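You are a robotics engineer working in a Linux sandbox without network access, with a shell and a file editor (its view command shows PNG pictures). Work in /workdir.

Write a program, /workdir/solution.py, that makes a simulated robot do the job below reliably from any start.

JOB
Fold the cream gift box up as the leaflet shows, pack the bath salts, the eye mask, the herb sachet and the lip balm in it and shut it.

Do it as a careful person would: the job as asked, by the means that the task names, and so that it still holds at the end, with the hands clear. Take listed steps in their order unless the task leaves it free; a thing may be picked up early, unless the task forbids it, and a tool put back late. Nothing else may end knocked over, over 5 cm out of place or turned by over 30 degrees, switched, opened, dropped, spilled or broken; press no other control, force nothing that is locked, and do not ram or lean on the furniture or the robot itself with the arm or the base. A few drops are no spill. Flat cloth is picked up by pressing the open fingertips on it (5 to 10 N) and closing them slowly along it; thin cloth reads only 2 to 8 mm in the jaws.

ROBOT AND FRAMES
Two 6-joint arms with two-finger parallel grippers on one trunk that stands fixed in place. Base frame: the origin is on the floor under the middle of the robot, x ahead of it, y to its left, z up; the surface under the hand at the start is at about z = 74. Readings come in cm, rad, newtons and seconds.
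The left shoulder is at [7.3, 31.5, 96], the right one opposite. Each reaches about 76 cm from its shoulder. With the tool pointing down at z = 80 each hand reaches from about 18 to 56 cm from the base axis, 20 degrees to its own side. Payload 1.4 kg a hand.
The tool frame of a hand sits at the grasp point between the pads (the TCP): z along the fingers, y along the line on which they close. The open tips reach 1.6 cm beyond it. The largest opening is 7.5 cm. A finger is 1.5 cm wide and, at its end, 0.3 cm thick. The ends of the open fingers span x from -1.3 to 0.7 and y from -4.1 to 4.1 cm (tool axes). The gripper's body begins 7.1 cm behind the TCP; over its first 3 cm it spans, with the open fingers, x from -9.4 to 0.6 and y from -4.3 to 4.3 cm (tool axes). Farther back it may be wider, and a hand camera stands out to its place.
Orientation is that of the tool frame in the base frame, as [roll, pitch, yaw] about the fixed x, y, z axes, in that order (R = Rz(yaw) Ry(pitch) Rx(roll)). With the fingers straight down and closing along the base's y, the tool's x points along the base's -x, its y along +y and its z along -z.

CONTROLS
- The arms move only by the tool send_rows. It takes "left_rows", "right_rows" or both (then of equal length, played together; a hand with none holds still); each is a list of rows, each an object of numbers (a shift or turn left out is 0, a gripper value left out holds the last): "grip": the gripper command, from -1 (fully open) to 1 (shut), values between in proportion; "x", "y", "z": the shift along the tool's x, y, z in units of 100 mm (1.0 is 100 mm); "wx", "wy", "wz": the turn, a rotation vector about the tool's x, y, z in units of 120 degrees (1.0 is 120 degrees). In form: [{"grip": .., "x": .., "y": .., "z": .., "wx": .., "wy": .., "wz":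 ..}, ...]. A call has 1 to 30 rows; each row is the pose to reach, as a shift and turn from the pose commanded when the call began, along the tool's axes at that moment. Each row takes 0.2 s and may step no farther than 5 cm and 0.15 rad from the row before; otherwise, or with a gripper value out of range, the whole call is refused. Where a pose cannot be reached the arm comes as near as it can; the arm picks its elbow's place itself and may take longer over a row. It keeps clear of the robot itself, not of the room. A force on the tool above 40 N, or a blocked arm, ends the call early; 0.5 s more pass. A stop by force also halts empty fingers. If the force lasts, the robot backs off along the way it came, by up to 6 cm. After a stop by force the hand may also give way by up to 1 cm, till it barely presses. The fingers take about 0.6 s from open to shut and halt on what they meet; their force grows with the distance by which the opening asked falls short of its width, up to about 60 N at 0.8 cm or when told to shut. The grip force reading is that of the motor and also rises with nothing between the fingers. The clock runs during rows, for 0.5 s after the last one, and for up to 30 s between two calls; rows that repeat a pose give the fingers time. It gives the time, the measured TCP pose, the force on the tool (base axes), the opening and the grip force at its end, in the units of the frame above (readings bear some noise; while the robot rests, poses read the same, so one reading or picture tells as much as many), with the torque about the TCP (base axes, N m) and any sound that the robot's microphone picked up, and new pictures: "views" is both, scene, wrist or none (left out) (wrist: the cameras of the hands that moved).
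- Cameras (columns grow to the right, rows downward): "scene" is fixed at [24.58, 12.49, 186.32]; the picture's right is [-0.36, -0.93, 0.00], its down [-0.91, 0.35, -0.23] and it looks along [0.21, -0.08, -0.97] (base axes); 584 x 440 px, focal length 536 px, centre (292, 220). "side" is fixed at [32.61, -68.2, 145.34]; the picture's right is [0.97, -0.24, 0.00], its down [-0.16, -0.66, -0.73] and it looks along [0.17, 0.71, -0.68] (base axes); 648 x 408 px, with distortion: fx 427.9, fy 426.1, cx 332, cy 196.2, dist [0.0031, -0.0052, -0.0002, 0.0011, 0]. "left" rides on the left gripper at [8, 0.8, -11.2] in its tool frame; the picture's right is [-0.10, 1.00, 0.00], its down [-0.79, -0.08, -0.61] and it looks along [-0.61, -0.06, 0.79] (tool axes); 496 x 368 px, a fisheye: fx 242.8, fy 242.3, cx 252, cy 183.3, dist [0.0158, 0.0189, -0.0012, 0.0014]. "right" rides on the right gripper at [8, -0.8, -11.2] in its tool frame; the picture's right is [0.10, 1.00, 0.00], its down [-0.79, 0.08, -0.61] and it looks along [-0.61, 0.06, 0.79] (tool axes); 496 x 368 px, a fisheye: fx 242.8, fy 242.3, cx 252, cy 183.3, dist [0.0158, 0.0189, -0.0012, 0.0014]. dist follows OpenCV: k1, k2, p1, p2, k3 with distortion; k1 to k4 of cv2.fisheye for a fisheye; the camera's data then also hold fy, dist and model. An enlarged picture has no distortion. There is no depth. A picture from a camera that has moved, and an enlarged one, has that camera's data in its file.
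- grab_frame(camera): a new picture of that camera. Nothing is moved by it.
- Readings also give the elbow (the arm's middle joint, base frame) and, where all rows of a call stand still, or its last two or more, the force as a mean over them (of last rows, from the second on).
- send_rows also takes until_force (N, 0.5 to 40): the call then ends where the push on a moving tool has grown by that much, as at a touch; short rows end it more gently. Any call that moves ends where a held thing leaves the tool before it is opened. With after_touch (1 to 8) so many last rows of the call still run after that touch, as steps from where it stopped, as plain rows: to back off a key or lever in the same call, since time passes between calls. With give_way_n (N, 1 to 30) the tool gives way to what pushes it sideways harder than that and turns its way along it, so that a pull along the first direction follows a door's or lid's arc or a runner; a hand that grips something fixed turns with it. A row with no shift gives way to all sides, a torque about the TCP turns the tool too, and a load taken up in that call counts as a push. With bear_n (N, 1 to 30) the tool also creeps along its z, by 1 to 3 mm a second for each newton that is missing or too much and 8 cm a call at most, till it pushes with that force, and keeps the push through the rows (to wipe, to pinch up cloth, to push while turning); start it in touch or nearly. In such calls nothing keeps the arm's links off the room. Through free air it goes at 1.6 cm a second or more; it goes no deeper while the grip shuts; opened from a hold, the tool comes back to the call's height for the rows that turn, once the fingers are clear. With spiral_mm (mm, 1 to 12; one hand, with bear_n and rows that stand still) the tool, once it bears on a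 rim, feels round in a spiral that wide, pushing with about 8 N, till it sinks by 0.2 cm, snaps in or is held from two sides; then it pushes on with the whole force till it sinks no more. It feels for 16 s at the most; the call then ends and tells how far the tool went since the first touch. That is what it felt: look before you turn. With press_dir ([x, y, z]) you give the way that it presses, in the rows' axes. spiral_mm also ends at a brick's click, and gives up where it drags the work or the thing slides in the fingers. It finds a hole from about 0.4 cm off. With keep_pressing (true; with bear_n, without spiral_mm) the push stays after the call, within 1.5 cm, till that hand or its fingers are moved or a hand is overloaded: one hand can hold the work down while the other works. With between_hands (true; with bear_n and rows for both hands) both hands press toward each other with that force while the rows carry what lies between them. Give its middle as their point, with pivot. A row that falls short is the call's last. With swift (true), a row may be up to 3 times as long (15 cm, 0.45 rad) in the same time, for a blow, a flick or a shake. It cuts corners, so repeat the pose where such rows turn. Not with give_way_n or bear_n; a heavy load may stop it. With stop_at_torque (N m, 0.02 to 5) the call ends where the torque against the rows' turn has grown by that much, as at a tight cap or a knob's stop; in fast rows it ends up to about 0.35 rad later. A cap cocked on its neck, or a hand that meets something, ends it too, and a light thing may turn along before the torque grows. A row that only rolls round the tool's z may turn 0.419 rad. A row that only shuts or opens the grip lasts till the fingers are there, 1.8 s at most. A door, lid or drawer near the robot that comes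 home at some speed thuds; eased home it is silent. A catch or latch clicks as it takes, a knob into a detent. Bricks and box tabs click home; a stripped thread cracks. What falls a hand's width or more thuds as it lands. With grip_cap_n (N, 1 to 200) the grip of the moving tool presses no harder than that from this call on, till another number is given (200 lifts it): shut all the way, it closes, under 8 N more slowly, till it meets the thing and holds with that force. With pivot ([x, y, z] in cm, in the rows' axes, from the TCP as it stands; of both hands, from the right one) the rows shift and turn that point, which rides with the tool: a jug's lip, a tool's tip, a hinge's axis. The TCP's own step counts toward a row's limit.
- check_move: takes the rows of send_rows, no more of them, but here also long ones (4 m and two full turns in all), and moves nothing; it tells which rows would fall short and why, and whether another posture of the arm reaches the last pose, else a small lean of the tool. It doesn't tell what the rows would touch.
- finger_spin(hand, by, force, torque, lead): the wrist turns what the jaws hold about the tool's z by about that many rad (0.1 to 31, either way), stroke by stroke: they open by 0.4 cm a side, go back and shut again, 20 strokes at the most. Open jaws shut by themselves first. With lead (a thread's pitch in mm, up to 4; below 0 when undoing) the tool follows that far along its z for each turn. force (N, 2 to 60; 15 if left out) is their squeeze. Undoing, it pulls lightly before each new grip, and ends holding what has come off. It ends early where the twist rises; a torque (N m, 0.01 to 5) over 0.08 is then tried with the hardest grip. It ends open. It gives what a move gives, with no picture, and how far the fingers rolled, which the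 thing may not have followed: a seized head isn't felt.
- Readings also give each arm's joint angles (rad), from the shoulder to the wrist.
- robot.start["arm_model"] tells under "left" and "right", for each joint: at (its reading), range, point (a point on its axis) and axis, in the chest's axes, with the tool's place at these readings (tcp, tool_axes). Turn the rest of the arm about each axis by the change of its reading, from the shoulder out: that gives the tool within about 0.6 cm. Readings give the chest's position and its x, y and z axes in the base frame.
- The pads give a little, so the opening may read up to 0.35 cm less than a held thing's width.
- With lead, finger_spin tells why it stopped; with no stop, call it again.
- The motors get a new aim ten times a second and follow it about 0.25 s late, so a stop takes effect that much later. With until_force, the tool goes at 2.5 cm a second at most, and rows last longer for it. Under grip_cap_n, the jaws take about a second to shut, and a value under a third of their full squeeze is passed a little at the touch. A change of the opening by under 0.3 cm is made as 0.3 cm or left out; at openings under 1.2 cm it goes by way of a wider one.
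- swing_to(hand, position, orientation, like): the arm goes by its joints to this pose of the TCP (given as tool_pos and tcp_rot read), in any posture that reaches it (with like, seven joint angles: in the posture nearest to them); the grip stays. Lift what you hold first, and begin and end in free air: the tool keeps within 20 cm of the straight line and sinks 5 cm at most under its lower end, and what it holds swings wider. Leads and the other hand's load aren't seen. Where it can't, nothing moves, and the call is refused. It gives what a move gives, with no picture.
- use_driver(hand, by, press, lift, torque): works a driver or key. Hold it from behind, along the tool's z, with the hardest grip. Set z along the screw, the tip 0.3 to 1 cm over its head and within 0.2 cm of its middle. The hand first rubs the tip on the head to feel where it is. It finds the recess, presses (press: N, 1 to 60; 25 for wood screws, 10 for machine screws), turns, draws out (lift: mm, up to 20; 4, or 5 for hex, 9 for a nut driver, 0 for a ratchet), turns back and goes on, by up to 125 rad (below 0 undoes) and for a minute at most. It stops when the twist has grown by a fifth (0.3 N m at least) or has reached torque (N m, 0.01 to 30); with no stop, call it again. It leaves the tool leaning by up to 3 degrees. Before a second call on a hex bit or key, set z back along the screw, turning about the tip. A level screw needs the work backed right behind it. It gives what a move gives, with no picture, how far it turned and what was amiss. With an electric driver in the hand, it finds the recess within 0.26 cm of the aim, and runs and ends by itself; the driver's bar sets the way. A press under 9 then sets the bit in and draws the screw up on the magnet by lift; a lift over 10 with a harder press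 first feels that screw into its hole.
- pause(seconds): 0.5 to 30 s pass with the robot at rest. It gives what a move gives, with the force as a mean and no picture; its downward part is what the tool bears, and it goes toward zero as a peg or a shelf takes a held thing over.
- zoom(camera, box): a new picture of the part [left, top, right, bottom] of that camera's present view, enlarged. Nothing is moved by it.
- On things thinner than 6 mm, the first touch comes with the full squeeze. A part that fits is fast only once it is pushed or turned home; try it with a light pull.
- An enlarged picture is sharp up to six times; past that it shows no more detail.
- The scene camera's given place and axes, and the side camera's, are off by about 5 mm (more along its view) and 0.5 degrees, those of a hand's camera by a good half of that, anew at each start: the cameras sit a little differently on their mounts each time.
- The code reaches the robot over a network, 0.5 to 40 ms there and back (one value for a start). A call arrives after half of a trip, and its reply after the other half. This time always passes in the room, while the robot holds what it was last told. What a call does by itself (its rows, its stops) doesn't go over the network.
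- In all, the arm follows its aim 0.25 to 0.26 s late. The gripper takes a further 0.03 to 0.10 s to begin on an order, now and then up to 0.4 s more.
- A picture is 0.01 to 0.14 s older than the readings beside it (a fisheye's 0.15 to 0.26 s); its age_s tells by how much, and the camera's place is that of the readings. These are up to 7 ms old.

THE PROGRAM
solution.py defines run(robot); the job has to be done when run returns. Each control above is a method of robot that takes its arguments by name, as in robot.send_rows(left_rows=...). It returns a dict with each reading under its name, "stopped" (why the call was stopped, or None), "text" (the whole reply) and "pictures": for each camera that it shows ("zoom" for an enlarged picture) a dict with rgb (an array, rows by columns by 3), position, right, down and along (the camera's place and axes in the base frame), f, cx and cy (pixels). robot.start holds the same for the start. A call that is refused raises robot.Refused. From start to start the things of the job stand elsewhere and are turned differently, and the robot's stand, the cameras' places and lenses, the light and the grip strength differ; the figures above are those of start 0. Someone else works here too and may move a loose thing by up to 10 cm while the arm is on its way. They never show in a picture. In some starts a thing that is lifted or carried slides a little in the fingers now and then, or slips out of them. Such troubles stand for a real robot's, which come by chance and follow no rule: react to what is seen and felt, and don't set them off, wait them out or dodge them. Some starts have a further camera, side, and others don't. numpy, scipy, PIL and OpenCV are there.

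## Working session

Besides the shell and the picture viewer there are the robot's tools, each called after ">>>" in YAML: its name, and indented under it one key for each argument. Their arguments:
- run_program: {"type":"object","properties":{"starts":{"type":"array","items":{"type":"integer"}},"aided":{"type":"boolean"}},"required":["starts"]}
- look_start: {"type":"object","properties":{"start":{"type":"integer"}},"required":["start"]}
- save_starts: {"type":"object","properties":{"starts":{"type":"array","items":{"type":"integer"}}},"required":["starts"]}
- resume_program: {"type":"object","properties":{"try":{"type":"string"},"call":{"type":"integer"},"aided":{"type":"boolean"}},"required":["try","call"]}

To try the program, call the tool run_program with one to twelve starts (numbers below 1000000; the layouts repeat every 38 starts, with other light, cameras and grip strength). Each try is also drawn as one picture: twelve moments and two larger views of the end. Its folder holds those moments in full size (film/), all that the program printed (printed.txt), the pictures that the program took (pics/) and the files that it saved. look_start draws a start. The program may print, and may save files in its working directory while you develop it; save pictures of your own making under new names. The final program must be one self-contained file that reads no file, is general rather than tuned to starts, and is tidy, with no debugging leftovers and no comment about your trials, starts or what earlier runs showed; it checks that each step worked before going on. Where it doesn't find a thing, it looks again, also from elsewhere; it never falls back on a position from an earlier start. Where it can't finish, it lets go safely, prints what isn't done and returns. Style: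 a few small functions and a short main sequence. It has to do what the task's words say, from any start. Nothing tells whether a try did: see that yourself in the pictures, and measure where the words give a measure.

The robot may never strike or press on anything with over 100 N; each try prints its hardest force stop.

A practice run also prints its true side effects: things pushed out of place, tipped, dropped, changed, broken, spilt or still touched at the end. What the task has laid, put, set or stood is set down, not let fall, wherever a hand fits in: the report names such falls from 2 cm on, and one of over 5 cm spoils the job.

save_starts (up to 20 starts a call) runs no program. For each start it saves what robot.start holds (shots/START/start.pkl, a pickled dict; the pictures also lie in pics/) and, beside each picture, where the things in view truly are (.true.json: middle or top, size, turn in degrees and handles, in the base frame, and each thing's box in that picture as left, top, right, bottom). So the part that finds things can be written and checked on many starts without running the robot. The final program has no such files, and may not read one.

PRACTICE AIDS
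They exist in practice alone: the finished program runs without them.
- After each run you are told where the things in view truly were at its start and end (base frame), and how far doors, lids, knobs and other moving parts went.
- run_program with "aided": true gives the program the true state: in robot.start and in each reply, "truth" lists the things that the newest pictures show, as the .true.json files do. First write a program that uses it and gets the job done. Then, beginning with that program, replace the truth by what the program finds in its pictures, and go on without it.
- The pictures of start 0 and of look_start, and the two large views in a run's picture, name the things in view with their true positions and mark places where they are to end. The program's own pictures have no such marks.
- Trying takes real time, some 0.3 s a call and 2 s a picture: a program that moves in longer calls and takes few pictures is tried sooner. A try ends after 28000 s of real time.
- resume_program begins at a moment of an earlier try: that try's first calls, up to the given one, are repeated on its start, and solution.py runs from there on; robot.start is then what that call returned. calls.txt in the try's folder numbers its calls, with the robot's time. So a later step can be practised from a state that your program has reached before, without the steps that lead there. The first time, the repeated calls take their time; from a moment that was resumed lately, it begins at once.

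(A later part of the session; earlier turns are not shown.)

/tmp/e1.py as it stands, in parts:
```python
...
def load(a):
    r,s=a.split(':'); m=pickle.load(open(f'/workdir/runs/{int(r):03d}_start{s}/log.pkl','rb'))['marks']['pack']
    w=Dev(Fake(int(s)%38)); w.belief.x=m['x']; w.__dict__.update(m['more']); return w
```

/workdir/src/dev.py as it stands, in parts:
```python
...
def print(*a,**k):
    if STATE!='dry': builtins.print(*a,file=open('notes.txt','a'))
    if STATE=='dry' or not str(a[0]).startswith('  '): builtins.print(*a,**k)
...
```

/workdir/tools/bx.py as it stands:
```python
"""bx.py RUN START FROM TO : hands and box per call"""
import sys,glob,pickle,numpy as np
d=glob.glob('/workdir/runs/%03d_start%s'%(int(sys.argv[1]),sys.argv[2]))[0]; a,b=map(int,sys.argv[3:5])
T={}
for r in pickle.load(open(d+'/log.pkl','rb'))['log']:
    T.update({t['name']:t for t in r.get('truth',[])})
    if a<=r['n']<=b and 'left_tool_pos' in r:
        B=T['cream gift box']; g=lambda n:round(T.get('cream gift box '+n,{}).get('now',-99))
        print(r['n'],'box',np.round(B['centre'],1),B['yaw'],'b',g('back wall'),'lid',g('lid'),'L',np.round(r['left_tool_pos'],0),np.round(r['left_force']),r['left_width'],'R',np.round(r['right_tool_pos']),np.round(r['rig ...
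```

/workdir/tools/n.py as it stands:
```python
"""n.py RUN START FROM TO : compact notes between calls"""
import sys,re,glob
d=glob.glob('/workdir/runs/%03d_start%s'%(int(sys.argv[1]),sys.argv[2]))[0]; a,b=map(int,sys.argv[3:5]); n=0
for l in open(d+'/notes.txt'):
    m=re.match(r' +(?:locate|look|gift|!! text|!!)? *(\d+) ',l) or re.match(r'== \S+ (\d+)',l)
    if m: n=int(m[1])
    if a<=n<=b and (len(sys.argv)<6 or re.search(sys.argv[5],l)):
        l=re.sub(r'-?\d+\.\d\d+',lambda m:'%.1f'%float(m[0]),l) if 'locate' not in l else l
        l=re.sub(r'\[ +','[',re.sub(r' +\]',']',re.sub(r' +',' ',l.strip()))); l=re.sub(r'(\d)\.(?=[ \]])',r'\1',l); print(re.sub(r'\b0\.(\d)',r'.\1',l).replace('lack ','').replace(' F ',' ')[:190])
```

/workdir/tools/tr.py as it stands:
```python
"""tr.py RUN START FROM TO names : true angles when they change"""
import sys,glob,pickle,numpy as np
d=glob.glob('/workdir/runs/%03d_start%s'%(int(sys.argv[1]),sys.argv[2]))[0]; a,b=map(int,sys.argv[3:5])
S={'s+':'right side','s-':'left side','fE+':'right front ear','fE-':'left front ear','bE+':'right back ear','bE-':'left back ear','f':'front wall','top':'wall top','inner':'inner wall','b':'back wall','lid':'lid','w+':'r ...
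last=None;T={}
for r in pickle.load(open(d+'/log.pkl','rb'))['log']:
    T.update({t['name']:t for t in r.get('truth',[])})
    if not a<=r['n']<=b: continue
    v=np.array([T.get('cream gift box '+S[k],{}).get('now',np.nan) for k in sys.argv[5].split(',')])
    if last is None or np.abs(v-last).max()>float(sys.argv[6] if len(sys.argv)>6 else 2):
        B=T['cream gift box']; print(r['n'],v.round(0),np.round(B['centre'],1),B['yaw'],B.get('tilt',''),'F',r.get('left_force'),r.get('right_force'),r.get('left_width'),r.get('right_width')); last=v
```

```bash
cd /workdir && python3 tools/n.py 104 403 689 783 | cut -c1-170; python3 tools/bx.py 104 403 755 779
```

```text
locate 689 [.97, .96] moved .4 left [.11 .27 -.07] off .2 -.1 .2 bE+=89(70) flap=72(62)
gift 689 bath salts left [.5 .8] [2.6 -2.2 -.1 1.3]
room bath salts .9 [.7 4.2 1.2] true [3.9 4.3 1.3] 0
room bath salts .9 [.7 4.2 1.2] true [3.9 4.3 1.3] 0
== pack 689 t=1165
== real 1592 cpu 110 [41.4 -11.1 136.2] off .2 -.1 .2 bE+=89(70) flap=72(62) | s+=89 fE+=90 bE+=70 wing+=89 f=90 inner=99 b=10 top=80 lid=24 flap=62 wing-=88 bE-=80 fE-=9
plan 4.2 at [41.4 -11.1 136.2] right (-2, -12, 1) pin (0, 24, 1) .5s
plan 2.2 at [38.8 -10 180.0] right (0, 12, 1) pin (0, 24, 1) .5s
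locate 693 [.96, .99] moved .1 right [.11 -0 .08] off .3 -.1 .2 bE+=89(70) flap=72(62)
locate 703 [.97, .98] moved .9 right [.63 -.3 -.01] off .3 -.1 .5 bE+=89(71) flap=68(62)
look 703 expected | off .3 -.1 .5 bE+=89(71) flap=68(62)
slid True [38.8 -10 74.0 180.0] [38.6 -9.7 74.0 181.5]
plan 2.3 at [38.6 -9.7 181.5] right (0, 12, 1) pin (0, 24, 1) .5s
locate 707 [.98, .93] moved .0 left [-.16 .14 .26] off .3 -.1 .5 bE+=89(71)
locate 711 [.97, .67] moved .1 right [-.29 .06 .05] off .3 -.1 .2 bE+=89(71)
712 11>10 23>24 [.6 27.2 8.3] [-.6 -.4 -.4] [0 0 0]
713 11>10 23>25 [.8 24.1 8.5] [-.8 -.1 -.1] [-0 -1.4 -0]
714 15>11 24>29 [.9 23.1 9.6] [-.9 -.0 -.0] [-0 -1.4 .3]
715 18>11 25>34 [.9 22.3 10.5] [-.9 -.2 -.1] [0 -1.2 .4]
716 22>12 26>39 [.8 21.1 11.3] [-.8 .0 -.1] [-0 -1.3 .8]
717 25>12 28>44 [.7 20.1 12.0] [-.7 -.1 -.0] [-0 -1 .8]
718 29>12 29>48 [.6 19.2 12.7] [-.6 -.2 .0] [-0 -.8 .9]
719 32>13 30>55 [.6 17.8 13.3] [-.6 .1 -.1] [-0 -.7 1.5]
720 34>14 31>61 [.5 15.7 11.1] [-.5 .1 -.4] [-0 -.6 1.8]
721 36>14 33>66 [.8 13.9 8.0] [-.8 .1 .1] [-0 -1.2 2.1]
722 38>15 34>72 [.7 12.9 5.2] [-.7 -.3 -.0] [0 -.5 2.5]
723 41>16 35>73 [.6 12.4 5.8] [-.6 -.1 -.2] [0 -.5 3.3]
724 45>16 37>77 [.7 12.1 6.0] [-.7 -.1 .0] [0 -.9 3.6]
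725 48>17 38>88 [.9 11.1 6.7] [-.9 .5 -.4] [0 -.6 3.9]
726 51>17 39>88 [1.0 11.0 6.7] [-1.0 .2 -.0] [-0 -1.2 4]
727 55>17 41>88 [1.0 10.9 6.7] [-1.0 -.2 .2] [0 -.9 4.1]
728 58>18 42>88 [1.3 10.5 7] [-1.3 -.3 .2] [0 -.1 4.6]
729 62>19 43>87 [1.3 10.2 7.2] [-1.3 -.5 .1] [-0 .7 5.1]
730 65>20 44>87 [1.4 9.7 7.3] [-1.4 -.5 .1] [-0 1.3 5.9]
731 69>20 45>86 [1.6 9.2 7.2] [-1.6 -.5 .2] [-0 1.8 6.5]
732 73>21 46>86 [1.5 8.8 7.4] [-1.5 -.6 .1] [0 2.6 6.8]
733 76>26 46>83 [1.5 8.2 7.5] [-1.5 -.5 -.0] [-0 3.2 7.3]
734 80>31 47>81 [1.4 7.8 7.6] [-1.4 -.6 -.2] [-0 3.3 7.5]
735 84>31 48>81 [1.4 7.8 7.6] [-1.4 -1.1 -.3] [-0 3.3 8.2]
736 84>32 48>80 [1.5 7.4 7.7] [-1.5 -.8 -.4] [-0 3.7 9.9]
737 87>32 49>80 [1.5 7.2 7.6] [-1.5 -1.0 -.4] [-0 3.8 10.5]
738 87>32 49>80 [1.5 7.1 7.7] [-1.5 -1.0 -.5] [-0 3.9 11.6]
739 91>32 50>80 [1.5 7.2 7.5] [-1.5 -1.5 -.5] [0 4.4 12.2]
740 91>34 50>79 [1.7 6.5 7.4] [-1.7 -.8 -.4] [-0 5 12.9]
744 87>17 68>59 90>130 [.2 -6.3 10.6] [-.2 .6 -.1] [4.5 -5.2 1.1]
locate 747 [.74, .01, .75, .18] moved .7 left [.26 -.5 -0] off 1.4 -12.8 .3 b=85(14) lid=68(46)
749 87>14 68>46 90>69 [.1 -5.1 10.2] [-.1 -.0 .1] [0 0 0]
750 87>14 68>46 90>69 [0 -4.9 10.2] [-0 -.1 -.2] [0 -.3 0]
751 87>14 68>46 90>69 [.2 -5.0 9.7] [-.2 .2 .1] [0 .3 -0]
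752 87>14 68>46 90>69 [.5 -3.8 9.6] [-.5 -.8 -.1] [-0 -.1 1.7]
753 87>14 68>46 90>69 [.8 -3.8 8.9] [-.8 -.6 .5] [0 1 2.9]
754 87>14 68>46 90>69 [.9 -2.8 9.3] [-.9 -1.4 -.0] [0 .3 4]
755 87>14 68>46 90>69 [1.1 -3.4 8.4] [-1.1 -.6 .9] [-0 1.8 4.1]
756 87>14 68>46 90>69 [1.0 -2.4 9.6] [-1.0 -1.4 -.4] [-0 -0 4.1]
757 87>14 68>46 90>69 [1.2 -3.0 9.0] [-1.2 -.8 .2] [-0 2.2 4.1]
758 87>14 68>46 90>69 [1.1 -3.1 9.0] [-1.1 -.7 .2] [0 2.1 4.1]
759 87>14 72>46 90>69 [1.1 -3.6 8.0] [-1.1 -.4 .4] [0 1.9 3.8]
760 87>14 75>46 90>69 [1.0 -3.4 7.6] [-1.0 -.8 .1] [-0 .8 3.7]
761 87>14 78>46 90>69 [1.1 -3.7 6.7] [-1.1 -.6 .2] [0 1 3.5]
762 87>14 82>46 90>69 [.8 -3.6 6.3] [-.8 -.8 -.2] [0 .6 3.4]
763 87>14 82>46 90>69 [.8 -5.8 5.1] [-.8 .9 1.5] [0 3 1]
764 87>14 82>46 90>69 [.8 -5.3 6.1] [-.8 .2 1.2] [0 3 1.5]
765 87>14 82>46 90>69 [.9 -5.2 6.3] [-.9 .2 1.3] [0 3 1.2]
766 87>14 82>46 90>69 [.6 -6.5 6.8] [-.6 .0 1.1] [0 3 .9]
767 87>14 95>46 90>69 [1.6 -8.1 2.2] [-1.6 1.4 2.1] [2.4 -3.4 -.9]
cover 1.0
locate 779 [.17, .63] moved 12.7 off .2 -.3 .1 b=88(14) lid=94(45) flap=86(69)
== shut 779 t=1300
== real 1741 cpu 114 [37.5 2.3 180.1] off .2 -.3 .1 b=88(14) lid=94(45) flap=86(69) | s+=89 fE+=90 bE+=87 wing+=86 f=90 inner=99 b=14 top=80 lid=45 flap=69 wing-=86 bE-=8
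locate 782 [.15, .62, .12, .03] moved inf left [.07 .3 .25] off .3 -.2 -.3 b=89(14) lid=94(45) flap=86(69)
Taking it up again: the box has been moved
755 box [37.3  2.6 74.1] -180.0 b 14 lid 46 L [37. -6. 84.] [ 4. -3. -0.] 4.21 R [ 37. -19.  79.] [ 3. -1. -2.] 0.0
756 box [37.3  2.6 74.1] -180.0 b 14 lid 46 L [37. -7. 85.] [ 3. -4. -1.] 3.92 R [ 37. -19.  79.] [ 4. -1. -1.] 0.0
757 box [37.3  2.6 74.1] -180.0 b 14 lid 46 L [37. -6. 84.] [ 0. -1. -1.] 3.92 R [ 37. -19.  79.] [ 3. -1. -1.] 0.0
758 box [37.3  2.6 74.1] -180.0 b 14 lid 46 L [37. -6. 84.] [ 2. -3.  0.] 3.92 R [ 37. -19.  79.] [ 3. -1. -1.] 0.0
759 box [37.3  2.6 74.1] -180.0 b 14 lid 46 L [37. -6. 83.] [ 3. -3. -1.] 3.92 R [ 37. -19.  79.] [ 2. -0. -1.] 0.0
760 box [37.3  2.6 74.1] -180.0 b 14 lid 46 L [37. -6. 82.] [ 0. -2.  0.] 3.92 R [ 37. -19.  79.] [ 2. -1. -1.] 0.0
761 box [37.3  2.6 74.1] -180.0 b 14 lid 46 L [37. -5. 81.] [-0. -1.  3.] 3.92 R [ 37. -19.  79.] [ 3. -0. -2.] 0.0
762 box [37.3  2.6 74.1] -180.0 b 14 lid 46 L [37. -6. 81.] [ 1. -1.  2.] 3.92 R [ 37. -19.  79.] [ 2. -2. -1.] 0.0
763 box [37.3  2.6 74.1] -180.0 b 14 lid 46 L [37. -4. 80.] [-3.  4.  1.] 3.92 R [ 37. -19.  79.] [ 3. -1. -1.] 0.0
764 box [37.3  2.6 74.1] -180.0 b 14 lid 46 L [37. -4. 82.] [-4.  7.  0.] 3.92 R [ 37. -19.  79.] [ 5. -0. -1.] 0.0
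765 box [37.3  2.6 74.1] -180.0 b 14 lid 46 L [37. -5. 82.] [-3.  6. -1.] 3.92 R [ 37. -19.  79.] [ 3. -0. -1.] 0.0
766 box [37.3  2.6 74.1] -180.0 b 14 lid 46 L [37. -3. 83.] [ 3. -6.  0.] 7.06 R [ 37. -19.  79.] [ 3. -1. -1.] 0.0
767 box [37.3  2.6 74.1] -180.0 b 14 lid 46 L [37. -2. 78.] [ 2. -3. -1.] 7.06 R [ 37. -19.  79.] [ 3. -1. -1.] 0.0
768 box [37.3  2.6 74.1] -180.0 b 14 lid 46 L [37. -2. 78.] [ 2. -3. -0.] 7.06 R [ 37. -19.  79.] [ 3. -1. -1.] 0.0
769 box [37.3  2.6 74.1] -180.0 b 14 lid 45 L [36. -2. 78.] [ 3. -4. -0.] 7.06 R [ 37. -19.  79.] [ 4. -1. -1.] 0.0
770 box [37.3  2.6 74.1] -180.0 b 14 lid 45 L [36. -2. 82.] [-2.  0. -1.] 7.06 R [ 37. -19.  79.] [ 3. -1. -2.] 0.0
771 box [37.3  2.6 74.1] -180.0 b 14 lid 45 L [36. -2. 82.] [ 0. -1. -2.] 7.06 R [ 37. -19.  79.] [ 3. -1. -1.] 0.0
772 box [37.3  2.6 74.1] -180.0 b 14 lid 45 L [35. -1. 85.] [ 0.  1. -3.] 7.06 R [ 37. -19.  79.] [ 4. -0. -1.] 0.0
773 box [37.3  2.6 74.1] -180.0 b 14 lid 45 L [35. -1. 85.] [ 1. -2.  0.] 7.06 R [ 37. -19.  79.] [ 3. -0. -0.] 0.0
774 box [37.3  2.6 74.1] -180.0 b 14 lid 45 L [35. -1. 85.] [-0.  1. -1.] 7.06 R [ 36. -19.  79.] [ 2. -0. -2.] 0.0
775 box [37.3  2.6 74.1] -180.0 b 14 lid 45 L [35. -1. 85.] [ 0.  0. -0.] 7.06 R [ 36. -21.  83.] [-2.  1. -3.] 0.0
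776 box [37.3  2.6 74.1] -180.0 b 14 lid 45 L [35. -1. 85.] [0. 0. 0.] 7.06 R [ 36. -21.  83.] [ 0. -1. -1.] 0.0
777 box [37.3  2.6 74.1] -180.0 b 14 lid 45 L [25. 43. 96.] [ 1. -0.  3.] 7.06 R [ 36. -21.  83.] [0. 0. 0.] 0.0
778 box [37.3  2.6 74.1] -180.0 b 14 lid 45 L [25. 43. 96.] [ 1. -1.  2.] 7.06 R [ 25. -43.  96.] [0. 0. 3.] 0.0
```

```bash
cd /workdir && python3 tools/tr.py 104 403 270 712 bE+,bE-,b 5 | cut -c1-150; echo; python3 tools/n.py 104 393 491 625 'look|==|Tak|plan|slid|!!' | cut -c1-170;  python3 tools/tr.py 104 393 465 600 f,inner,s+,s- 5 | cut -c1-150
```

```text
270 [89. 80. -0.] [38.3 -8.1 74.2] -170.0 0 F [-1.0, -0.9, 0.6] [-1.0, 0.2, 24.9] 2.52 0.0
376 [88. 80. 41.] [ 38.2 -10.1  79.3] 175.0 41 F [-1.1, 4.0, 23.2] [6.4, 2.1, -0.2] 0.0 0.22
378 [88. 80. 19.] [38.3 -8.6 76.8] 175.0 19 F [-2.2, 2.5, 24.2] [-6.7, -1.9, -1.3] 0.0 0.22
399 [88. 79. 14.] [ 38.5 -12.   74.1] -170.0 0 F [1.6, -0.6, 2.0] [0.4, -0.5, -0.2] 0.0 3.02
461 [88. 82. 27.] [ 38.6 -12.1  74.1] -171.0 0 F [-3.9, 3.5, 22.8] [-9.0, -3.6, 0.8] 0.0 0.22
463 [88. 88. 71.] [ 38.6 -12.1  74.1] -171.0 0 F [-3.1, 4.1, 22.2] [-3.6, -4.2, -7.3] 0.0 0.22
465 [88. 84. 35.] [ 38.6 -12.1  74.1] -170.0 0 F [-3.8, 3.5, 22.1] [-0.3, -0.8, 2.1] 0.0 0.22
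547 [88. 83. 11.] [40.3 -9.7 74.1] 138.0 0 F [-0.6, 0.7, 22.2] [-5.5, -2.4, -1.9] 0.0 2.52
686 [70. 80. 10.] [ 41.2 -11.   74.1] 136.0 0 F [0.9, -0.4, 0.2] [-0.2, 1.2, 1.6] 5.9 2.52

look 491 expected b=44 lid=31 flap=10 | off -1.0 -.6 -.4 f=85(80) top=77(44) b=28(29) inner=102(74) lid=38(37) flap=8(7)
== back 491 t=830
== real 1114 cpu 85 [37.1 -12.6 189.6] off -1.0 -.6 -.4 f=85(80) top=77(44) inner=102(74) | s+=86 fE+=88 bE+=86 f=80 top=44 b=29 inner=74 s-=86 lid=37 flap=7 bE-=80 fE-=8
plan 1.2 at [42 -9 140.0] right (0, 20) pin [5.5 -2.5] [.2 -.1 1.0] [1 .2 -.1] .4s
look 507 expected | off .3 .8 .3 fE+=90(84) f=84(51) top=77(44) inner=102(68) fE-=90(82)
slid True [42 -9 74.0 140.0] [43.0 -7.3 74.1 140.3]
plan 1.0 at [43.0 -7.3 140.3] right (0, 20) pin [5.5 -2.5] [.2 -.1 1.0] [1 .2 -.1] .6s
look 533 expected b=28 lid=38 wing+=82 | off -1.1 -.9 .0 fE+=90(80) f=79(46) top=77(44) b=29(27) inner=102(69) wing+=94(88) lid=30(32) flap=-1(-2) fE-=90(81)
plan -.9 at [41.7 -8.8 140.1] right (0, 27) pin stay .1s
look 549 expected b=29 lid=30 wing-=82 | off -1.3 -.9 -.0 fE+=90(80) f=73(46) top=77(44) b=28(28) inner=102(69) wing+=94(88) lid=31(31) flap=-0(-2) wing-=89(90) fE-=90(81
plan 1.1 at [41.5 -8.8 140.0] right (1, 0, 0, 0, 15) pin stay .8s
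look 565 expected b=18 lid=27 flap=59 | off -1.2 -.9 -.3 fE+=90(80) f=72(46) top=77(44) b=15(12) inner=102(69) wing+=94(88) lid=29(32) flap=57(58) fE-=90(81)
== lid 565 t=994
== real 1360 cpu 116 [41.6 -8.8 139.7] off -1.2 -.9 -.3 fE+=90(80) f=72(46) top=77(44) inner=102(69) wing+=94(88) fE-=90(81) | s+=82 fE+=80 bE+=86 f=46 top=44 b=12 inner=
look 575 expected f=52 top=40 inner=72 | off -1.1 -.8 -.3 fE+=90(80) f=51(46) top=40(44) inner=66(69) wing+=94(88) fE-=91(81)
plan 1.8 at [37 -12 190.0] left (-6.3, -1, 20) pin [0 0] [.3 .2 .9] [.6 -.8 -0] .3s
look 588 expected | off -1.2 -.6 -.6 fE+=90(80) wing+=94(88) fE-=91(82)
slid True [37 -12 74.1 190.0] [36.8 -11.8 74.1 189.4]
plan 1.5 at [36.8 -11.8 189.4] left (-6.3, -1, 25) pin [0 0] [.3 .2 .9] [.6 -.8 -0] .2s
!! 615 stopped stopped in row 13 (left hand): the held thing left the tool; the commanded pose is now the measured one
!! 619 heard click, click
!! text 619 ['heard: click, click']
look 623 expected | off -1.3 -.7 -.8 top=77(84) inner=102(95) wing+=94(88)
== check 623 t=1080
== real 1464 cpu 122 [36.7 -11.8 189.2] off -1.3 -.7 -.8 top=77(84) inner=102(95) wing+=94(88) | s+=89 fE+=90 bE+=85 f=89 top=84 b=9 inner=95 wing+=88 s-=89 lid=32 flap=5
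465 [90. 97. 89. 89.] [ 37.6 -11.2  74.1] -170.0 0 F None None None None
483 [ 90. 109.  88.  88.] [ 38.1 -12.4  74.8] -171.0 5 F [-4.9, 6.9, 24.8] [4.7, -6.1, -15.3] 0.0 0.21
484 [80. 74. 86. 86.] [ 38.  -11.9  74.1] -171.0 0 F [-1.6, 3.7, 20.4] [2.1, -2.0, -7.4] 0.0 0.21
493 [53. 69. 84. 84.] [ 38.1 -11.9  74.1] -170.0 0 F [3.9, -4.4, -4.5] [-0.1, 0.9, 2.7] 0.0 2.52
509 [47. 69. 83. 83.] [42.8 -7.9 74.1] 140.0 0 F [2.2, -1.0, 2.0] [0.3, 0.0, 1.2] 0.0 3.02
```

```bash
cd /workdir && python3 tools/n.py 104 403 655 689 | cut -c1-170; python3 tools/bx.py 104 403 676 688; echo; python3 tools/n.py 104 393 465 490 | cut -c1-170; python3 tools/n.py 104 393 795 877 | cut -c1-150
```

```text
gift 660 bath salts left [.5 1] [.4 -.3 .0 1.3]
gift 662 bath salts left [.5 .9] [.3 -.3 -.4 .7]
locate 675 [.97, .88] moved .1 left [-.16 -.09 .36] off .1 -.1 -.3 flap=72(62)
in hand bath salts seen [-.1 0 -.6] [.7 -0 -.7] planned [-.0 0 -.7] [.7 -0 -.7] true [-.1 .1 -.2] 16
locate 689 [.97, .96] moved .4 left [.11 .27 -.07] off .2 -.1 .2 bE+=89(70) flap=72(62)
gift 689 bath salts left [.5 .8] [2.6 -2.2 -.1 1.3]
room bath salts .9 [.7 4.2 1.2] true [3.9 4.3 1.3] 0
room bath salts .9 [.7 4.2 1.2] true [3.9 4.3 1.3] 0
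== pack 689 t=1165
== real 1592 cpu 110 [41.4 -11.1 136.2] off .2 -.1 .2 bE+=89(70) flap=72(62) | s+=89 fE+=90 bE+=70 wing+=89 f=90 inner=99 b=10 top=80 lid=24 flap=62 wing-=88 bE-=80 fE-=9
plan 4.2 at [41.4 -11.1 136.2] right (-2, -12, 1) pin (0, 24, 1) .5s
plan 2.2 at [38.8 -10 180.0] right (0, 12, 1) pin (0, 24, 1) .5s
676 box [ 41.  -10.9  74.1] 137.0 b 10 lid 24 L [ 35. -10.  79.] [ 0. -0.  2.] 4.32 R [ 25. -43.  96.] [1. 1. 1.] 2.52
677 box [ 41.  -10.9  74.1] 137.0 b 10 lid 24 L [35. -9. 79.] [-3.  5.  0.] 4.32 R [ 25. -43.  96.] [1. 1. 1.] 2.52
678 box [ 41.  -10.9  74.1] 137.0 b 10 lid 24 L [ 35. -10.  79.] [-2.  2. -3.] 4.32 R [ 25. -43.  96.] [1. 2. 1.] 2.52
679 box [ 41.  -10.9  74.1] 137.0 b 10 lid 24 L [ 35. -10.  79.] [ 4. -4. -2.] 4.32 R [ 25. -43.  96.] [1. 1. 2.] 2.52
680 box [ 41.  -10.9  74.1] 137.0 b 10 lid 24 L [ 35. -10.  77.] [-2.  3.  3.] 4.32 R [ 25. -43.  96.] [-0.  1.  3.] 2.52
681 box [ 41.  -10.9  74.1] 137.0 b 10 lid 24 L [ 35. -10.  77.] [-3.  2. -2.] 4.32 R [ 25. -43.  96.] [-1.  1.  2.] 2.52
682 box [ 41.  -10.9  74.1] 137.0 b 10 lid 24 L [ 35. -10.  77.] [ 0.  0. -1.] 4.32 R [ 25. -43.  96.] [0. 0. 2.] 2.52
683 box [ 41.  -10.9  74.1] 137.0 b 10 lid 24 L [ 35. -10.  77.] [ 3. -3. -1.] 4.32 R [ 25. -43.  96.] [1. 0. 2.] 2.52
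684 box [ 41.  -10.9  74.1] 137.0 b 10 lid 24 L [ 35. -10.  76.] [-2.  2.  4.] 4.36 R [ 25. -43.  96.] [1. 1. 2.] 2.52
685 box [ 41.  -10.9  74.1] 137.0 b 10 lid 24 L [ 35. -10.  76.] [-0. -0.  0.] 4.32 R [ 25. -43.  96.] [-0.  1.  1.] 2.52
686 box [ 41.2 -11.   74.1] 136.0 b 10 lid 24 L [ 35. -10.  76.] [ 1. -0.  0.] 5.9 R [ 25. -43.  96.] [-0.  1.  2.] 2.52
687 box [ 41.2 -11.   74.1] 136.0 b 10 lid 24 L [ 35. -10.  84.] [ 0. -1. -3.] 5.94 R [ 25. -43.  96.] [0. 1. 3.] 2.52

locate 465 [.97, .94] moved .2 left [.18 0 -.2] off -.9 -.8 -.2 bE+=84(72) top=77(82) b=16(12) inner=102(97)
look 465 expected | off -.9 -.8 -.2 bE+=84(72) top=77(82) b=16(12) inner=102(97)
== front 465 t=778
== real 1018 cpu 75 [36.8 -12.0 189.8] off -.9 -.8 -.2 bE+=84(72) top=77(82) b=16(12) inner=102(97) | s+=89 fE+=90 bE+=72 f=90 top=82 b=12 inner=97 s-=89 lid=-1 bE-=80 fE
plan 1.3 at [36.8 -12.0 189.8] right (1, 42, 0, -15) pin [0 5] [.3 -.4 .9] [.8 .5 0] 1.2s
locate 471 [.97, .97] moved .1 left [-.13 -.23 -.03] off -.9 -.9 -.0 bE+=84(72) top=77(82) b=16(12) inner=102(97)
locate 477 [.97, .86] moved .3 right [-.41 -.45 .49] off -1.1 -.9 -.0 bE+=84(72) top=77(82) inner=102(97)
480 16>12 -5>1 41>38 [.6 28.1 5.9] [-.1 -0 -.4] [0 0 0]
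482 22>14 66>72 12>15 [.2 13.3 18.0] [.3 -.6 .2] [0 0 0]
484 88>62 10>41 0>-1 [.2 8.0 19.8] [.3 -2.2 1.4] [0 0 0]
locate 489 [.9, .94] moved .5 right [.32 -.35 -.04] off -1.0 -.4 -.4 f=88(80) top=77(44) inner=102(74)
locate 489 [.88, .94] moved .1 right [-.03 -.09 .01] off -1.0 -.5 -.5 f=87(80) top=77(44) inner=102(74)
locate 795 [.96, .94] moved .2 left [.24 -.22 -.38] off -1.1 -.8 -.9 top=77(84) inner=102(95) wing+=95(88)
gift 795 bath salts left [.2 .6] [2.4 -.3 -.3 -3.1]
room bath salts 1.9 [.1 -2.8 1.0] true [3.4 -2.9 1.3] 0
room bath salts 1.9 [.1 -2.8 1.0] true [3.4 -2.9 1.3] 0
== pack 795 t=1300
== real 1708 cpu 135 [36.9 -11.9 189.1] off -1.1 -.8 -.9 top=77(84) inner=102(95) wing+=95(88) | s+=89 fE+=90 bE+=84 f=89 top=84 b=9 inner=95 wing+=88
plan 3.1 at [36.9 -11.9 189.1] right (2, 12, 1) pin (2, 24, -1) .6s
locate 798 [.98, .85] moved .1 left [.06 .74 .13] off -1.1 -.7 -.8 top=77(84) inner=102(95) wing+=93(88)
locate 802 [.99, .57] moved .4 right [-.2 -.26 .12] off -1.2 -.8 -.8 top=77(84) inner=102(95)
803 10>9 32>32 [2.6 26.0 9.8] [-.6 -.3 -.2] [0 0 0]
804 10>9 32>33 [2.8 23 9.7] [-.8 -.1 .1] [-0 -.8 .1]
805 14>11 31>35 [2.6 22.1 10.5] [-.6 .1 .0] [-0 -.4 .5]
806 17>14 31>36 [2.5 21.4 11.1] [-.5 -.0 .1] [-0 -.1 .5]
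807 21>16 31>39 [2.5 20.4 11.9] [-.5 .1 -.1] [-0 .2 .7]
808 25>17 31>41 [2.5 19.7 12.4] [-.5 -.1 -.0] [-0 .2 .7]
809 28>19 30>43 [2.5 18.7 12.7] [-.5 .0 .1] [0 .1 .8]
810 32>20 30>46 [2.5 17.9 13.2] [-.5 -.0 .1] [-0 .3 .8]
811 34>21 31>52 [2.5 15.7 10.9] [-.5 .1 -.1] [-0 .4 1.3]
812 36>23 33>57 [2.6 14.0 8.2] [-.7 .1 -.1] [-0 .1 1.7]
813 38>26 34>62 [2.7 12.9 5.0] [-.7 -.2 .2] [0 -.2 2.2]
814 41>28 35>61 [2.6 12.5 5.4] [-.7 -.1 .1] [-0 .2 3.1]
815 45>39 37>58 [2.6 11.6 6.2] [-.6 .4 -.2] [-0 .5 3.5]
816 48>43 38>58 [2.6 11.2 6.4] [-.6 .4 -.1] [0 -0 3.5]
817 51>46 39>59 [2.7 10.8 6.5] [-.7 .3 .1] [0 -.1 3.6]
818 55>49 41>64 [2.8 10.2 6.8] [-.8 .5 .1] [0 .3 3.7]
819 58>52 42>64 [2.7 9.6 7.0] [-.7 .6 .1] [-0 .3 3.8]
820 62>55 43>64 [2.7 9.3 7.1] [-.7 .4 .2] [0 .3 3.9]
821 65>56 44>64 [2.8 9.1 7.1] [-.8 .1 .3] [-0 .5 3.9]
822 69>58 45>63 [2.8 8.8 7.2] [-.8 -.1 .2] [0 .9 4]
823 73>60 46>62 [2.8 8.4 7.3] [-.8 -.2 .2] [-0 1.3 4.1]
824 76>64 46>60 [2.7 7.9 7.4] [-.7 -.2 .0] [-0 1.7 4.4]
825 80>65 47>60 [2.6 7.6 7.4] [-.6 -.5 -.0] [0 1.6 4.8]
826 84>66 48>59 [2.5 7.3 7.5] [-.5 -.7 -.1] [0 2 5.7]
827 87>67 49>59 [2.4 7.2 7.5] [-.4 -1.0 -.3] [-0 2.5 6.9]
828 87>67 49>59 [2.4 7.1 7.5] [-.4 -.9 -.3] [-0 3.3 8.7]
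829 91>90 50>56 [2.7 4.2 7.3] [-.7 1.5 -.2] [-0 4.1 9.7]
830 91>87 50>60 [2.7 4.4 7.2] [-.7 1.3 -.2] [0 0 8.5]
834 87>86 68>71 90>57 [2.2 -5.7 10.3] [-.2 -.0 .2] [.6 -4.9 1.6]
locate 837 [.95, .97] moved .8 left [.61 1.04 -.26] off -1.0 -1.1 -.0 bE+=83(89) top=77(84) inner=102(95) bE-=81(89)
839 87>85 68>69 90>57 [2.3 -4.8 10.7] [-.3 -.3 -.2] [0 0 0]
840 87>85 68>71 90>57 [2.2 -5.0 10.0] [-.2 -.1 .2] [0 .8 0]
841 87>85 68>71 90>60 [2.2 -5.1 9.8] [-.2 .1 .1] [0 .2 0]
842 87>85 68>71 90>67 [2.2 -4.7 9.9] [-.2 -.1 -.2] [0 -.2 1.1]
843 87>85 68>71 90>80 [2.3 -4.8 9.4] [-.3 .1 .1] [-0 .3 2]
844 87>85 68>71 90>91 [2.4 -4.5 9.2] [-.4 .1 .1] [-0 -.2 3.1]
845 87>85 68>71 90>103 [2.5 -4.1 9.3] [-.6 -.0 -.0] [0 -.6 4.1]
846 87>85 68>71 90>108 [2.6 -4.1 9.2] [-.6 .1 .1] [-0 -.4 4.1]
847 87>85 68>71 90>114 [2.6 -3.9 9.1] [-.6 .1 .1] [-0 -.6 4.3]
848 87>85 68>71 90>115 [2.6 -3.8 9.2] [-.6 .0 -.0] [0 -.7 4.5]
849 87>85 72>73 90>120 [2.5 -3.9 8.6] [-.5 -.1 -.2] [0 -.5 4.3]
850 87>86 75>78 90>119 [2.5 -4.2 7.2] [-.5 -.0 .5] [0 .1 4.1]
851 87>86 78>78 90>123 [2.6 -4.0 7.0] [-.6 -.4 -.1] [-0 -1.1 3.9]
852 87>86 82>78 90>129 [2.6 -3.4 6.7] [-.6 -1.0 -.5] [0 -.5 3.8]
853 87>88 82>80 90>125 [2.4 -3.9 6.7] [-.4 -.9 -.1] [0 3 1]
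854 87>85 82>72 90>122 [2.1 -3.1 9.3] [-.1 -1.9 -2.0] [-0 3 0]
855 87>84 82>66 90>121 [2.1 -2.3 10.9] [-.1 -2.7 -3.3] [-0 3 0]
856 87>90 82>82 90>61 [2.0 -6.2 7.5] [-.0 -.2 .5] [-0 3 0]
857 87>90 95>86 90>38 [2.2 -6.5 5.5] [-.2 -.2 -1.2] [-2.9 -1.3 10.4]
858 87>90 95>86 90>38 [2.2 -6.5 5.6] [-.2 -.2 -1.3] [-2.9 .7 15.8]
859 87>91 95>86 90>39 [2.1 -6.5 5.7] [-.1 -.2 -1.4] [-3.3 .9 17.3]
cover .5
Taking it up again: the tuck flap doesn't get behind the front wall
locate 872 [.98] moved .8 off -1.1 -1.0 -.4 top=77(84) inner=102(95) bE-=81(86)
locate 872 [.98] moved .1 off -1.1 -1.0 -.6 top=77(84) inner=102(95) bE-=81(86)
locate 875 [.76, .76] moved 1.6 right [1.36 -.86 .25] off -2.8 -1.5 -.6 top=77(84) b=65(47) inner=102(95) flap=62(76) bE-=81(86)
locate 875 [.83, .74] moved .1 right [.1 -.12 .03] off -2.8 -1.5 -.2 top=77(84) b=66(47) inner=102(95) s-=83(89) lid=45(52) flap=120(76) wing-=92(88) 
locate 877 [.64, .39, .98, .23] moved .1 right [.06 .02 .02] off -2.7 -1.4 -.1 top=77(84) inner=102(95) s-=83(89) lid=47(51) wing-=92(88) bE-=81(86)
locate 877 [.31, .73, .91, .24] moved .2 right [-.08 -.18 -.04] off -2.9 -1.5 .0 top=77(84) b=68(47) inner=102(95) s-=83(89) lid=47(51) flap=-34(72) b
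look 877 expected b=48 lid=48 flap=62 | off -2.9 -1.5 .0 top=77(84) b=68(47) inner=102(95) s-=83(89) lid=47(51) flap=-34(72) bE-=81(86)
plan 2.2 at [37.6 -11.0 191.1] right (0, 0, 1) pin (0, 24, -1) .2s
```

```bash
cd /workdir && cat > tools/jt.py <<'E'
import sys,glob,pickle,numpy as np
np.set_printoptions(precision=2,suppress=True,linewidth=170)
d=glob.glob('/workdir/runs/%03d_start%s'%(int(sys.argv[1]),sys.argv[2]))[0]; a,b=map(int,sys.argv[3:5]); L=pickle.load(open(d+'/log.pkl','rb')); R={r['n']:r for r in L['log']}
for n,h,before,read,aim,wanted,lead,push,force in L['joints']:
    if a<=n<=b: print(n,h[0],wanted,'aim-read',aim-read,'F',force.round(),'w',R[n][h+'_width'],R[n][h+'_finger_force'])
E
python3 tools/jt.py 104 393 848 858; cat tools/sh2.py; python3 tools/sh2.py 104:393:848:858;  python3 tools/sh2.py 104:415:738:748
```

```text
848 l [ 1.08  0.5   1.98  0.16  1.87 -1.88] aim-read [ 0.   -0.01 -0.   -0.07 -0.05 -0.01] F [ 0.  1. -0.] w 3.8 1.4
849 l [ 1.07  0.5   2.05  0.03  1.85 -1.88] aim-read [ 0.   -0.01 -0.   -0.06 -0.04 -0.  ] F [ 1. -3.  0.] w 3.8 0.8
850 l [ 1.06  0.51  2.13 -0.11  1.83 -1.88] aim-read [ 0.    0.01  0.   -0.04 -0.04 -0.  ] F [-1. -1.  1.] w 3.8 0.9
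851 l [ 1.05  0.53  2.19 -0.25  1.81 -1.87] aim-read [-0.    0.01 -0.   -0.06 -0.04 -0.01] F [-0.  2.  3.] w 3.8 0.9
852 l [ 1.05  0.56  2.24 -0.39  1.79 -1.86] aim-read [-0.    0.01  0.   -0.03 -0.03 -0.01] F [0. 2. 5.] w 3.74 1.0
853 l [ 1.08  0.56  1.99  0.15  1.89 -1.89] aim-read [ 0.    0.03 -0.    0.05  0.   -0.  ] F [-1.  2.  3.] w 3.82 4.1
854 l [ 1.11  0.71  1.6   0.71  1.98 -1.89] aim-read [-0.01  0.06  0.01  0.05 -0.02  0.01] F [-3.  6.  8.] w 3.98 13.0
855 l [ 1.13  0.85  1.33  1.03  2.03 -1.88] aim-read [-0.02  0.08  0.03  0.05 -0.04  0.  ] F [-4.  6. 10.] w 4.03 15.3
856 l [ 1.12  0.8   1.41  1.01  2.04 -1.88] aim-read [-0.   -0.    0.    0.03 -0.01  0.  ] F [ 2. -9. -0.] w 7.02 0.5
857 l [ 1.09  0.67  1.84  0.41  1.95 -1.91] aim-read [-0.01  0.04  0.03 -0.   -0.08 -0.02] F [-3. -1. 10.] w 6.97 0.0
858 l [ 1.09  0.67  1.84  0.41  1.95 -1.91] aim-read [-0.02  0.06  0.04  0.01 -0.13 -0.01] F [-3.  1. 16.] w 6.97 0.1
import pickle,numpy as np,sys,re
from scipy.spatial.transform import Rotation
for a in sys.argv[1:]:
    run,s,lo,hi=map(int,a.split(':')); log=pickle.load(open('runs/%03d_start%d/log.pkl'%(run,s),'rb'))['log']; T={}
    for r in log:
        T.update({t['name']:t for t in r.get('truth',[])})
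        if lo<=r['n']<=hi and 'left_width' in r:
            b=T['cream gift box']; R=Rotation.from_euler('z',b['yaw'],degrees=True).as_matrix(); o=[]
            for h in('left','right'):
                Q=Rotation.from_euler('xyz',r[h+'_tcp_rot']).as_matrix(); p=R.T@(r[h+'_tool_pos']+1.6*Q[:,2]-[*b['centre'][:2],74])
                if p[1]<0: o+=[h[0],p.round(1),'z',(R.T@Q[:,2]).round(2),'x',(R.T@Q[:,0]).round(1),'w',r[h+'_width'],r[h+'_finger_force'],(R.T@r[h+'_force']).round(0)]
            print(r['n'],*[round(T['cream gift box '+k]['now']) for k in('lid','lid flap','wall top')],*o)
    print()
848 71 115 84 l [ 1.6 -3.8  9.5] z [-0.42  0.33 -0.85] x [-0.9 -0.2  0.4] w 3.8 1.4 [-0. -1. -0.]
849 73 120 84 l [ 1.5 -3.9  8.9] z [-0.42  0.39 -0.82] x [-0.9 -0.2  0.4] w 3.8 0.8 [-0.  3.  0.]
850 78 119 84 l [ 1.5 -4.2  7.3] z [-0.42  0.43 -0.8 ] x [-0.9 -0.2  0.4] w 3.8 0.9 [1. 1. 1.]
851 78 123 84 l [ 1.6 -4.   7.1] z [-0.43  0.49 -0.76] x [-0.9 -0.2  0.4] w 3.8 0.9 [ 0. -2.  3.]
852 78 129 84 l [ 1.6 -3.4  6.6] z [-0.43  0.55 -0.71] x [-0.9 -0.3  0.3] w 3.74 1.0 [-0. -2.  5.]
853 80 125 84 l [ 1.5 -4.3  6.8] z [-0.42  0.31 -0.86] x [-0.9 -0.2  0.4] w 3.82 4.1 [ 1. -2.  3.]
854 72 122 84 l [ 1.3 -3.8  9.6] z [-0.43  0.04 -0.9 ] x [-0.9 -0.   0.4] w 3.98 13.0 [ 2. -6.  7.]
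855 66 121 84 l [ 1.3 -3.2 11.2] z [-0.45 -0.1  -0.89] x [-0.9  0.   0.4] w 4.03 15.3 [ 4. -6. 10.]
856 82 61 84 l [ 1.4 -6.   8. ] z [-0.39 -0.2  -0.9 ] x [-0.9  0.   0.4] w 7.02 0.5 [-1.  9. -0.]
857 86 38 84 l [ 1.6 -6.1  5.6] z [-0.43  0.07 -0.9 ] x [-0.9 -0.1  0.4] w 6.97 0.0 [ 3.  1. 10.]
858 86 38 84 l [ 1.7 -6.1  5.5] z [-0.43  0.07 -0.9 ] x [-0.9 -0.1  0.4] w 6.97 0.1 [ 3. -1. 16.]

738 74 117 81 l [-2.5 -2.8  9. ] z [-0.41  0.46 -0.79] x [ 0.9  0.1 -0.4] w 3.84 0.7 [ 2. -2.  4.]
739 76 120 81 l [-2.5 -2.9  8.2] z [-0.41  0.51 -0.76] x [ 0.9  0.2 -0.4] w 3.76 0.5 [ 1. -2.  2.]
740 79 119 81 l [-2.5 -3.2  7.2] z [-0.4   0.56 -0.73] x [ 0.9  0.2 -0.4] w 3.8 1.7 [-2. -2.  4.]
741 84 119 81 l [-2.4 -3.3  6.2] z [-0.4  0.6 -0.7] x [ 0.9  0.2 -0.4] w 3.8 1.3 [-1. -1.  2.]
742 87 103 81 l [-2.5 -4.2  6. ] z [-0.39  0.35 -0.85] x [ 0.9  0.1 -0.4] w 3.72 1.3 [-1. -0.  1.]
743 91 91 81 l [-2.6 -4.   6.8] z [-0.4   0.07 -0.91] x [ 0.9 -0.  -0.4] w 3.69 0.1 [ 1.  0. -2.]
744 92 87 81 l [-2.1 -4.8  6.7] z [-0.4  -0.13 -0.91] x [ 0.9 -0.1 -0.4] w 3.69 0.0 [ 7. -2. -0.]
745 93 87 81 l [-2.3 -6.5  6.8] z [-0.4  -0.15 -0.91] x [ 0.9 -0.1 -0.4] w 6.95 0.0 [-4.  1. -1.]
746 95 85 81 l [-2.2 -6.3  4.6] z [-0.39  0.15 -0.91] x [ 0.9 -0.  -0.4] w 6.95 0.1 [ 3. -1.  9.]
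747 95 85 81 l [-2.2 -6.3  4.6] z [-0.39  0.15 -0.91] x [ 0.9 -0.  -0.4] w 6.95 0.4 [4. 0. 9.]
748 95 85 81 l [-2.3 -6.2  4.8] z [-0.4   0.16 -0.9 ] x [ 0.9 -0.  -0.4] w 6.95 0.1 [-1. -1.  2.]
```

```bash
cd /workdir && python3 tools/n.py 104 404 745 800 | cut -c1-170 | head -20; python3 tools/jt.py 104 404 745 775 | tail -22; grep -n "JOINT_LOW =\|JOINT_HIGH =" src/kin.py; sed -n '/^def joints_for/,/^def [a-z_]*jacob/p' src/kin.py | head -60
```

```text
gift 755 herb sachet left [.7 .9] [-1.0 .4 -.2 -.0]
gift 757 herb sachet left [.8 .9] [-.6 .6 -.2 .6]
Taking it up again: the left arm can't reach that far
locate 769 [.95] moved .1 off -.8 .2 -.0 top=77(81) inner=102(98)
locate 772 [.97, .94] moved .2 right [-.05 .29 .12] off -.7 .4 -.0 top=77(81) inner=102(98)
locate 774 [.95, .94] moved .1 right [.07 -.07 .01] off -.7 .3 -.0 top=77(81) inner=102(98)
look 774 expected | off -.7 .3 -.0 top=77(81) inner=102(98)
!! 775 heard thud, thud
!! text 775 ['heard: thud, thud']
gift 776 herb sachet left [0 0] None
gift 778 herb sachet scene [-.1 .5] None
gift 780 herb sachet left [0 0] None
gift 782 herb sachet left [-0 0] None
gift 784 herb sachet left [-0 0] None
gift 786 herb sachet right [-0 .1] None
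gift 788 herb sachet right [0 0] None
!! 789 right hand out of reach, approached as far as the arm can row 11 (row 11: the arm would meet the other arm; short by 2.7 cm and .0 rad)
gift 791 herb sachet right [-.8 .1] None
Taking it up again: the herb sachet isn't to be found
locate 794 [.95] moved .0 off -.8 .2 -.0 top=77(81) inner=102(98)
748 l [ 0.52  0.78  1.84 -0.39  1.94  0.39] aim-read [-0.    0.01  0.01 -0.01 -0.01  0.  ] F [ 1. -1.  2.] w 6.23 7.3
749 l [ 0.52  0.78  1.84 -0.39  1.94  0.39] aim-read [-0.    0.01  0.01 -0.02  0.   -0.01] F [ 1. -1.  1.] w 6.23 7.7
750 l [ 0.52  0.78  1.84 -0.39  1.94  0.39] aim-read [ 0.   -0.   -0.01 -0.01 -0.01 -0.  ] F [-0.  0. -1.] w 6.23 7.4
751 l [ 0.52  0.81  1.84 -0.41  1.94  0.39] aim-read [ 0.    0.02 -0.    0.01 -0.01  0.  ] F [-4.  2.  4.] w 6.23 7.1
752 l [ 0.52  0.8   1.84 -0.42  1.94  0.38] aim-read [ 0.  0.  0. -0. -0. -0.] F [-2.  1.  0.] w 6.23 7.6
753 l [ 0.52  0.8   1.84 -0.42  1.94  0.38] aim-read [ 0.  0. -0. -0. -0. -0.] F [-0.  0.  2.] w 7.51 0.0
754 l [ 0.52  0.71  1.84 -0.32  1.94  0.38] aim-read [ 0.   -0.01 -0.01  0.   -0.    0.  ] F [ 1.  0. -3.] w 7.51 0.1
756 l [0.45 1.2  0.6  1.21 1.88 2.01] aim-read [-0.01  0.02 -0.03  0.02 -0.    0.01] F [-2.  1. -0.] w 7.19 0.1
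758 l [0.44 1.24 0.56 1.21 1.88 2.02] aim-read [-0.01  0.01 -0.01  0.   -0.01  0.  ] F [-7.  4. -0.] w 7.19 0.0
759 l [0.44 1.24 0.56 1.21 1.88 2.02] aim-read [-0.01  0.01  0.01 -0.01  0.   -0.01] F [-7.  3.  0.] w 7.19 0.0
760 l [0.44 1.24 0.56 1.21 1.88 2.02] aim-read [-0.   -0.01 -0.01  0.    0.    0.  ] F [13. -6. -1.] w 7.19 0.1
761 l [0.44 1.24 0.56 1.21 1.88 2.02] aim-read [-0.    0.02 -0.03  0.   -0.   -0.  ] F [ 1. -2.  0.] w 7.19 0.0
762 l [0.44 1.26 0.63 1.13 1.88 2.02] aim-read [-0.    0.03 -0.   -0.01  0.   -0.  ] F [-3.  1.  3.] w 6.9 0.8
763 l [0.44 1.26 0.63 1.13 1.88 2.02] aim-read [-0.    0.03 -0.01  0.    0.02  0.01] F [-12.   6.   2.] w 6.9 0.0
764 l [0.44 1.26 0.63 1.13 1.88 2.02] aim-read [-0.    0.03  0.01 -0.02  0.02  0.01] F [-9.  4.  5.] w 6.9 0.3
765 l [0.44 1.26 0.63 1.13 1.88 2.02] aim-read [ 0.    0.02  0.04 -0.04  0.02  0.01] F [-1.  0.  4.] w 6.9 0.2
766 l [0.44 1.26 0.63 1.13 1.88 2.02] aim-read [ 0.    0.03  0.01 -0.03  0.02  0.01] F [ 5. -3.  6.] w 4.41 8.1
767 l [0.44 1.24 0.52 1.25 1.88 2.02] aim-read [ 0.   -0.01 -0.03  0.02  0.01  0.  ] F [-4.  2. -3.] w 4.41 8.0
768 l [-0.41 -0.12  2.02  1.17  1.58 -1.04] aim-read [ 0.   -0.    0.01 -0.   -0.    0.  ] F [ 3. -1.  2.] w 4.41 7.7
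770 r [0.45 0.6  1.36 0.9  1.53 0.14] aim-read [-0.01 -0.    0.02 -0.02 -0.02  0.  ] F [4. 1. 3.] w 7.25 0.1
773 r [-0.42 -0.09  2.    1.2   1.59 -1.09] aim-read [-0.03  0.01  0.02 -0.03 -0.03 -0.03] F [-1. -0.  2.] w 7.25 0.1
775 l [0.36 1.07 0.88 0.97 1.63 1.91] aim-read [ 0.    0.01  0.01 -0.    0.    0.  ] F [ 1. -0.  1.] w 7.1 0.0
101:JOINT_LOW = np.array([-2.583, -1.536, 0.35, -1.536, 0.035, -2.059])
102:JOINT_HIGH = np.array([3.019, 2.059, 3.054, 1.536, 3.107, 2.059])
def joints_for(hand, pose):
    """Joint angles for a pose; where it is too far away, the elbow's angle falls below its range."""
    mirror = np.array([1.0, -SIDE[hand], 1.0])
    x, z = pose[:3, 0] * mirror, pose[:3, 2] * mirror
    wrist = pose[:3, 3] * mirror - (16.63 + TIP) * z - 4.4 * x - ARM_BASE
    q1 = np.arctan2(wrist[1], wrist[0])
    out, n = heading(np.degrees(q1)), heading(np.degrees(q1) + 90)
    pitch = np.arctan2(z @ out, z[2])
    u = np.sin(pitch) * out + np.cos(pitch) * UP
    r, h = (wrist - 7.4 * u) @ out - 2.0, wrist[2] - 7.4 * u[2]
    a, b = 26.4, np.hypot(24.5, 6.0)
    c = (r * r + h * h - a * a - b * b) / (2 * a * b)
    bend = np.arccos(np.clip(c, -1, 1))
    q2 = np.arctan2(r, h) - np.arctan2(b * np.sin(bend), a + b * np.cos(bend))
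    q3 = bend + np.arctan2(6.0, 24.5) - max(0.0, c - 1)
    q4 = (pitch - q2 - q3 + np.pi) % (2 * np.pi) - np.pi
    x0 = cross(n, u)
    return np.array([q1, q2, q3, q4, np.arccos(np.clip(z @ n, -1, 1)), np.arctan2(cross(x0, x) @ z, x0 @ x)])


def joint_margin(hand, pose):
    """How far (rad) a pose lies inside the joints' ranges; negative where it can't be reached."""
    q = joints_for(hand, pose)
    return float(np.minimum(q - JOINT_LOW, JOINT_HIGH - q).min())


def jacobian(hand, q):
```

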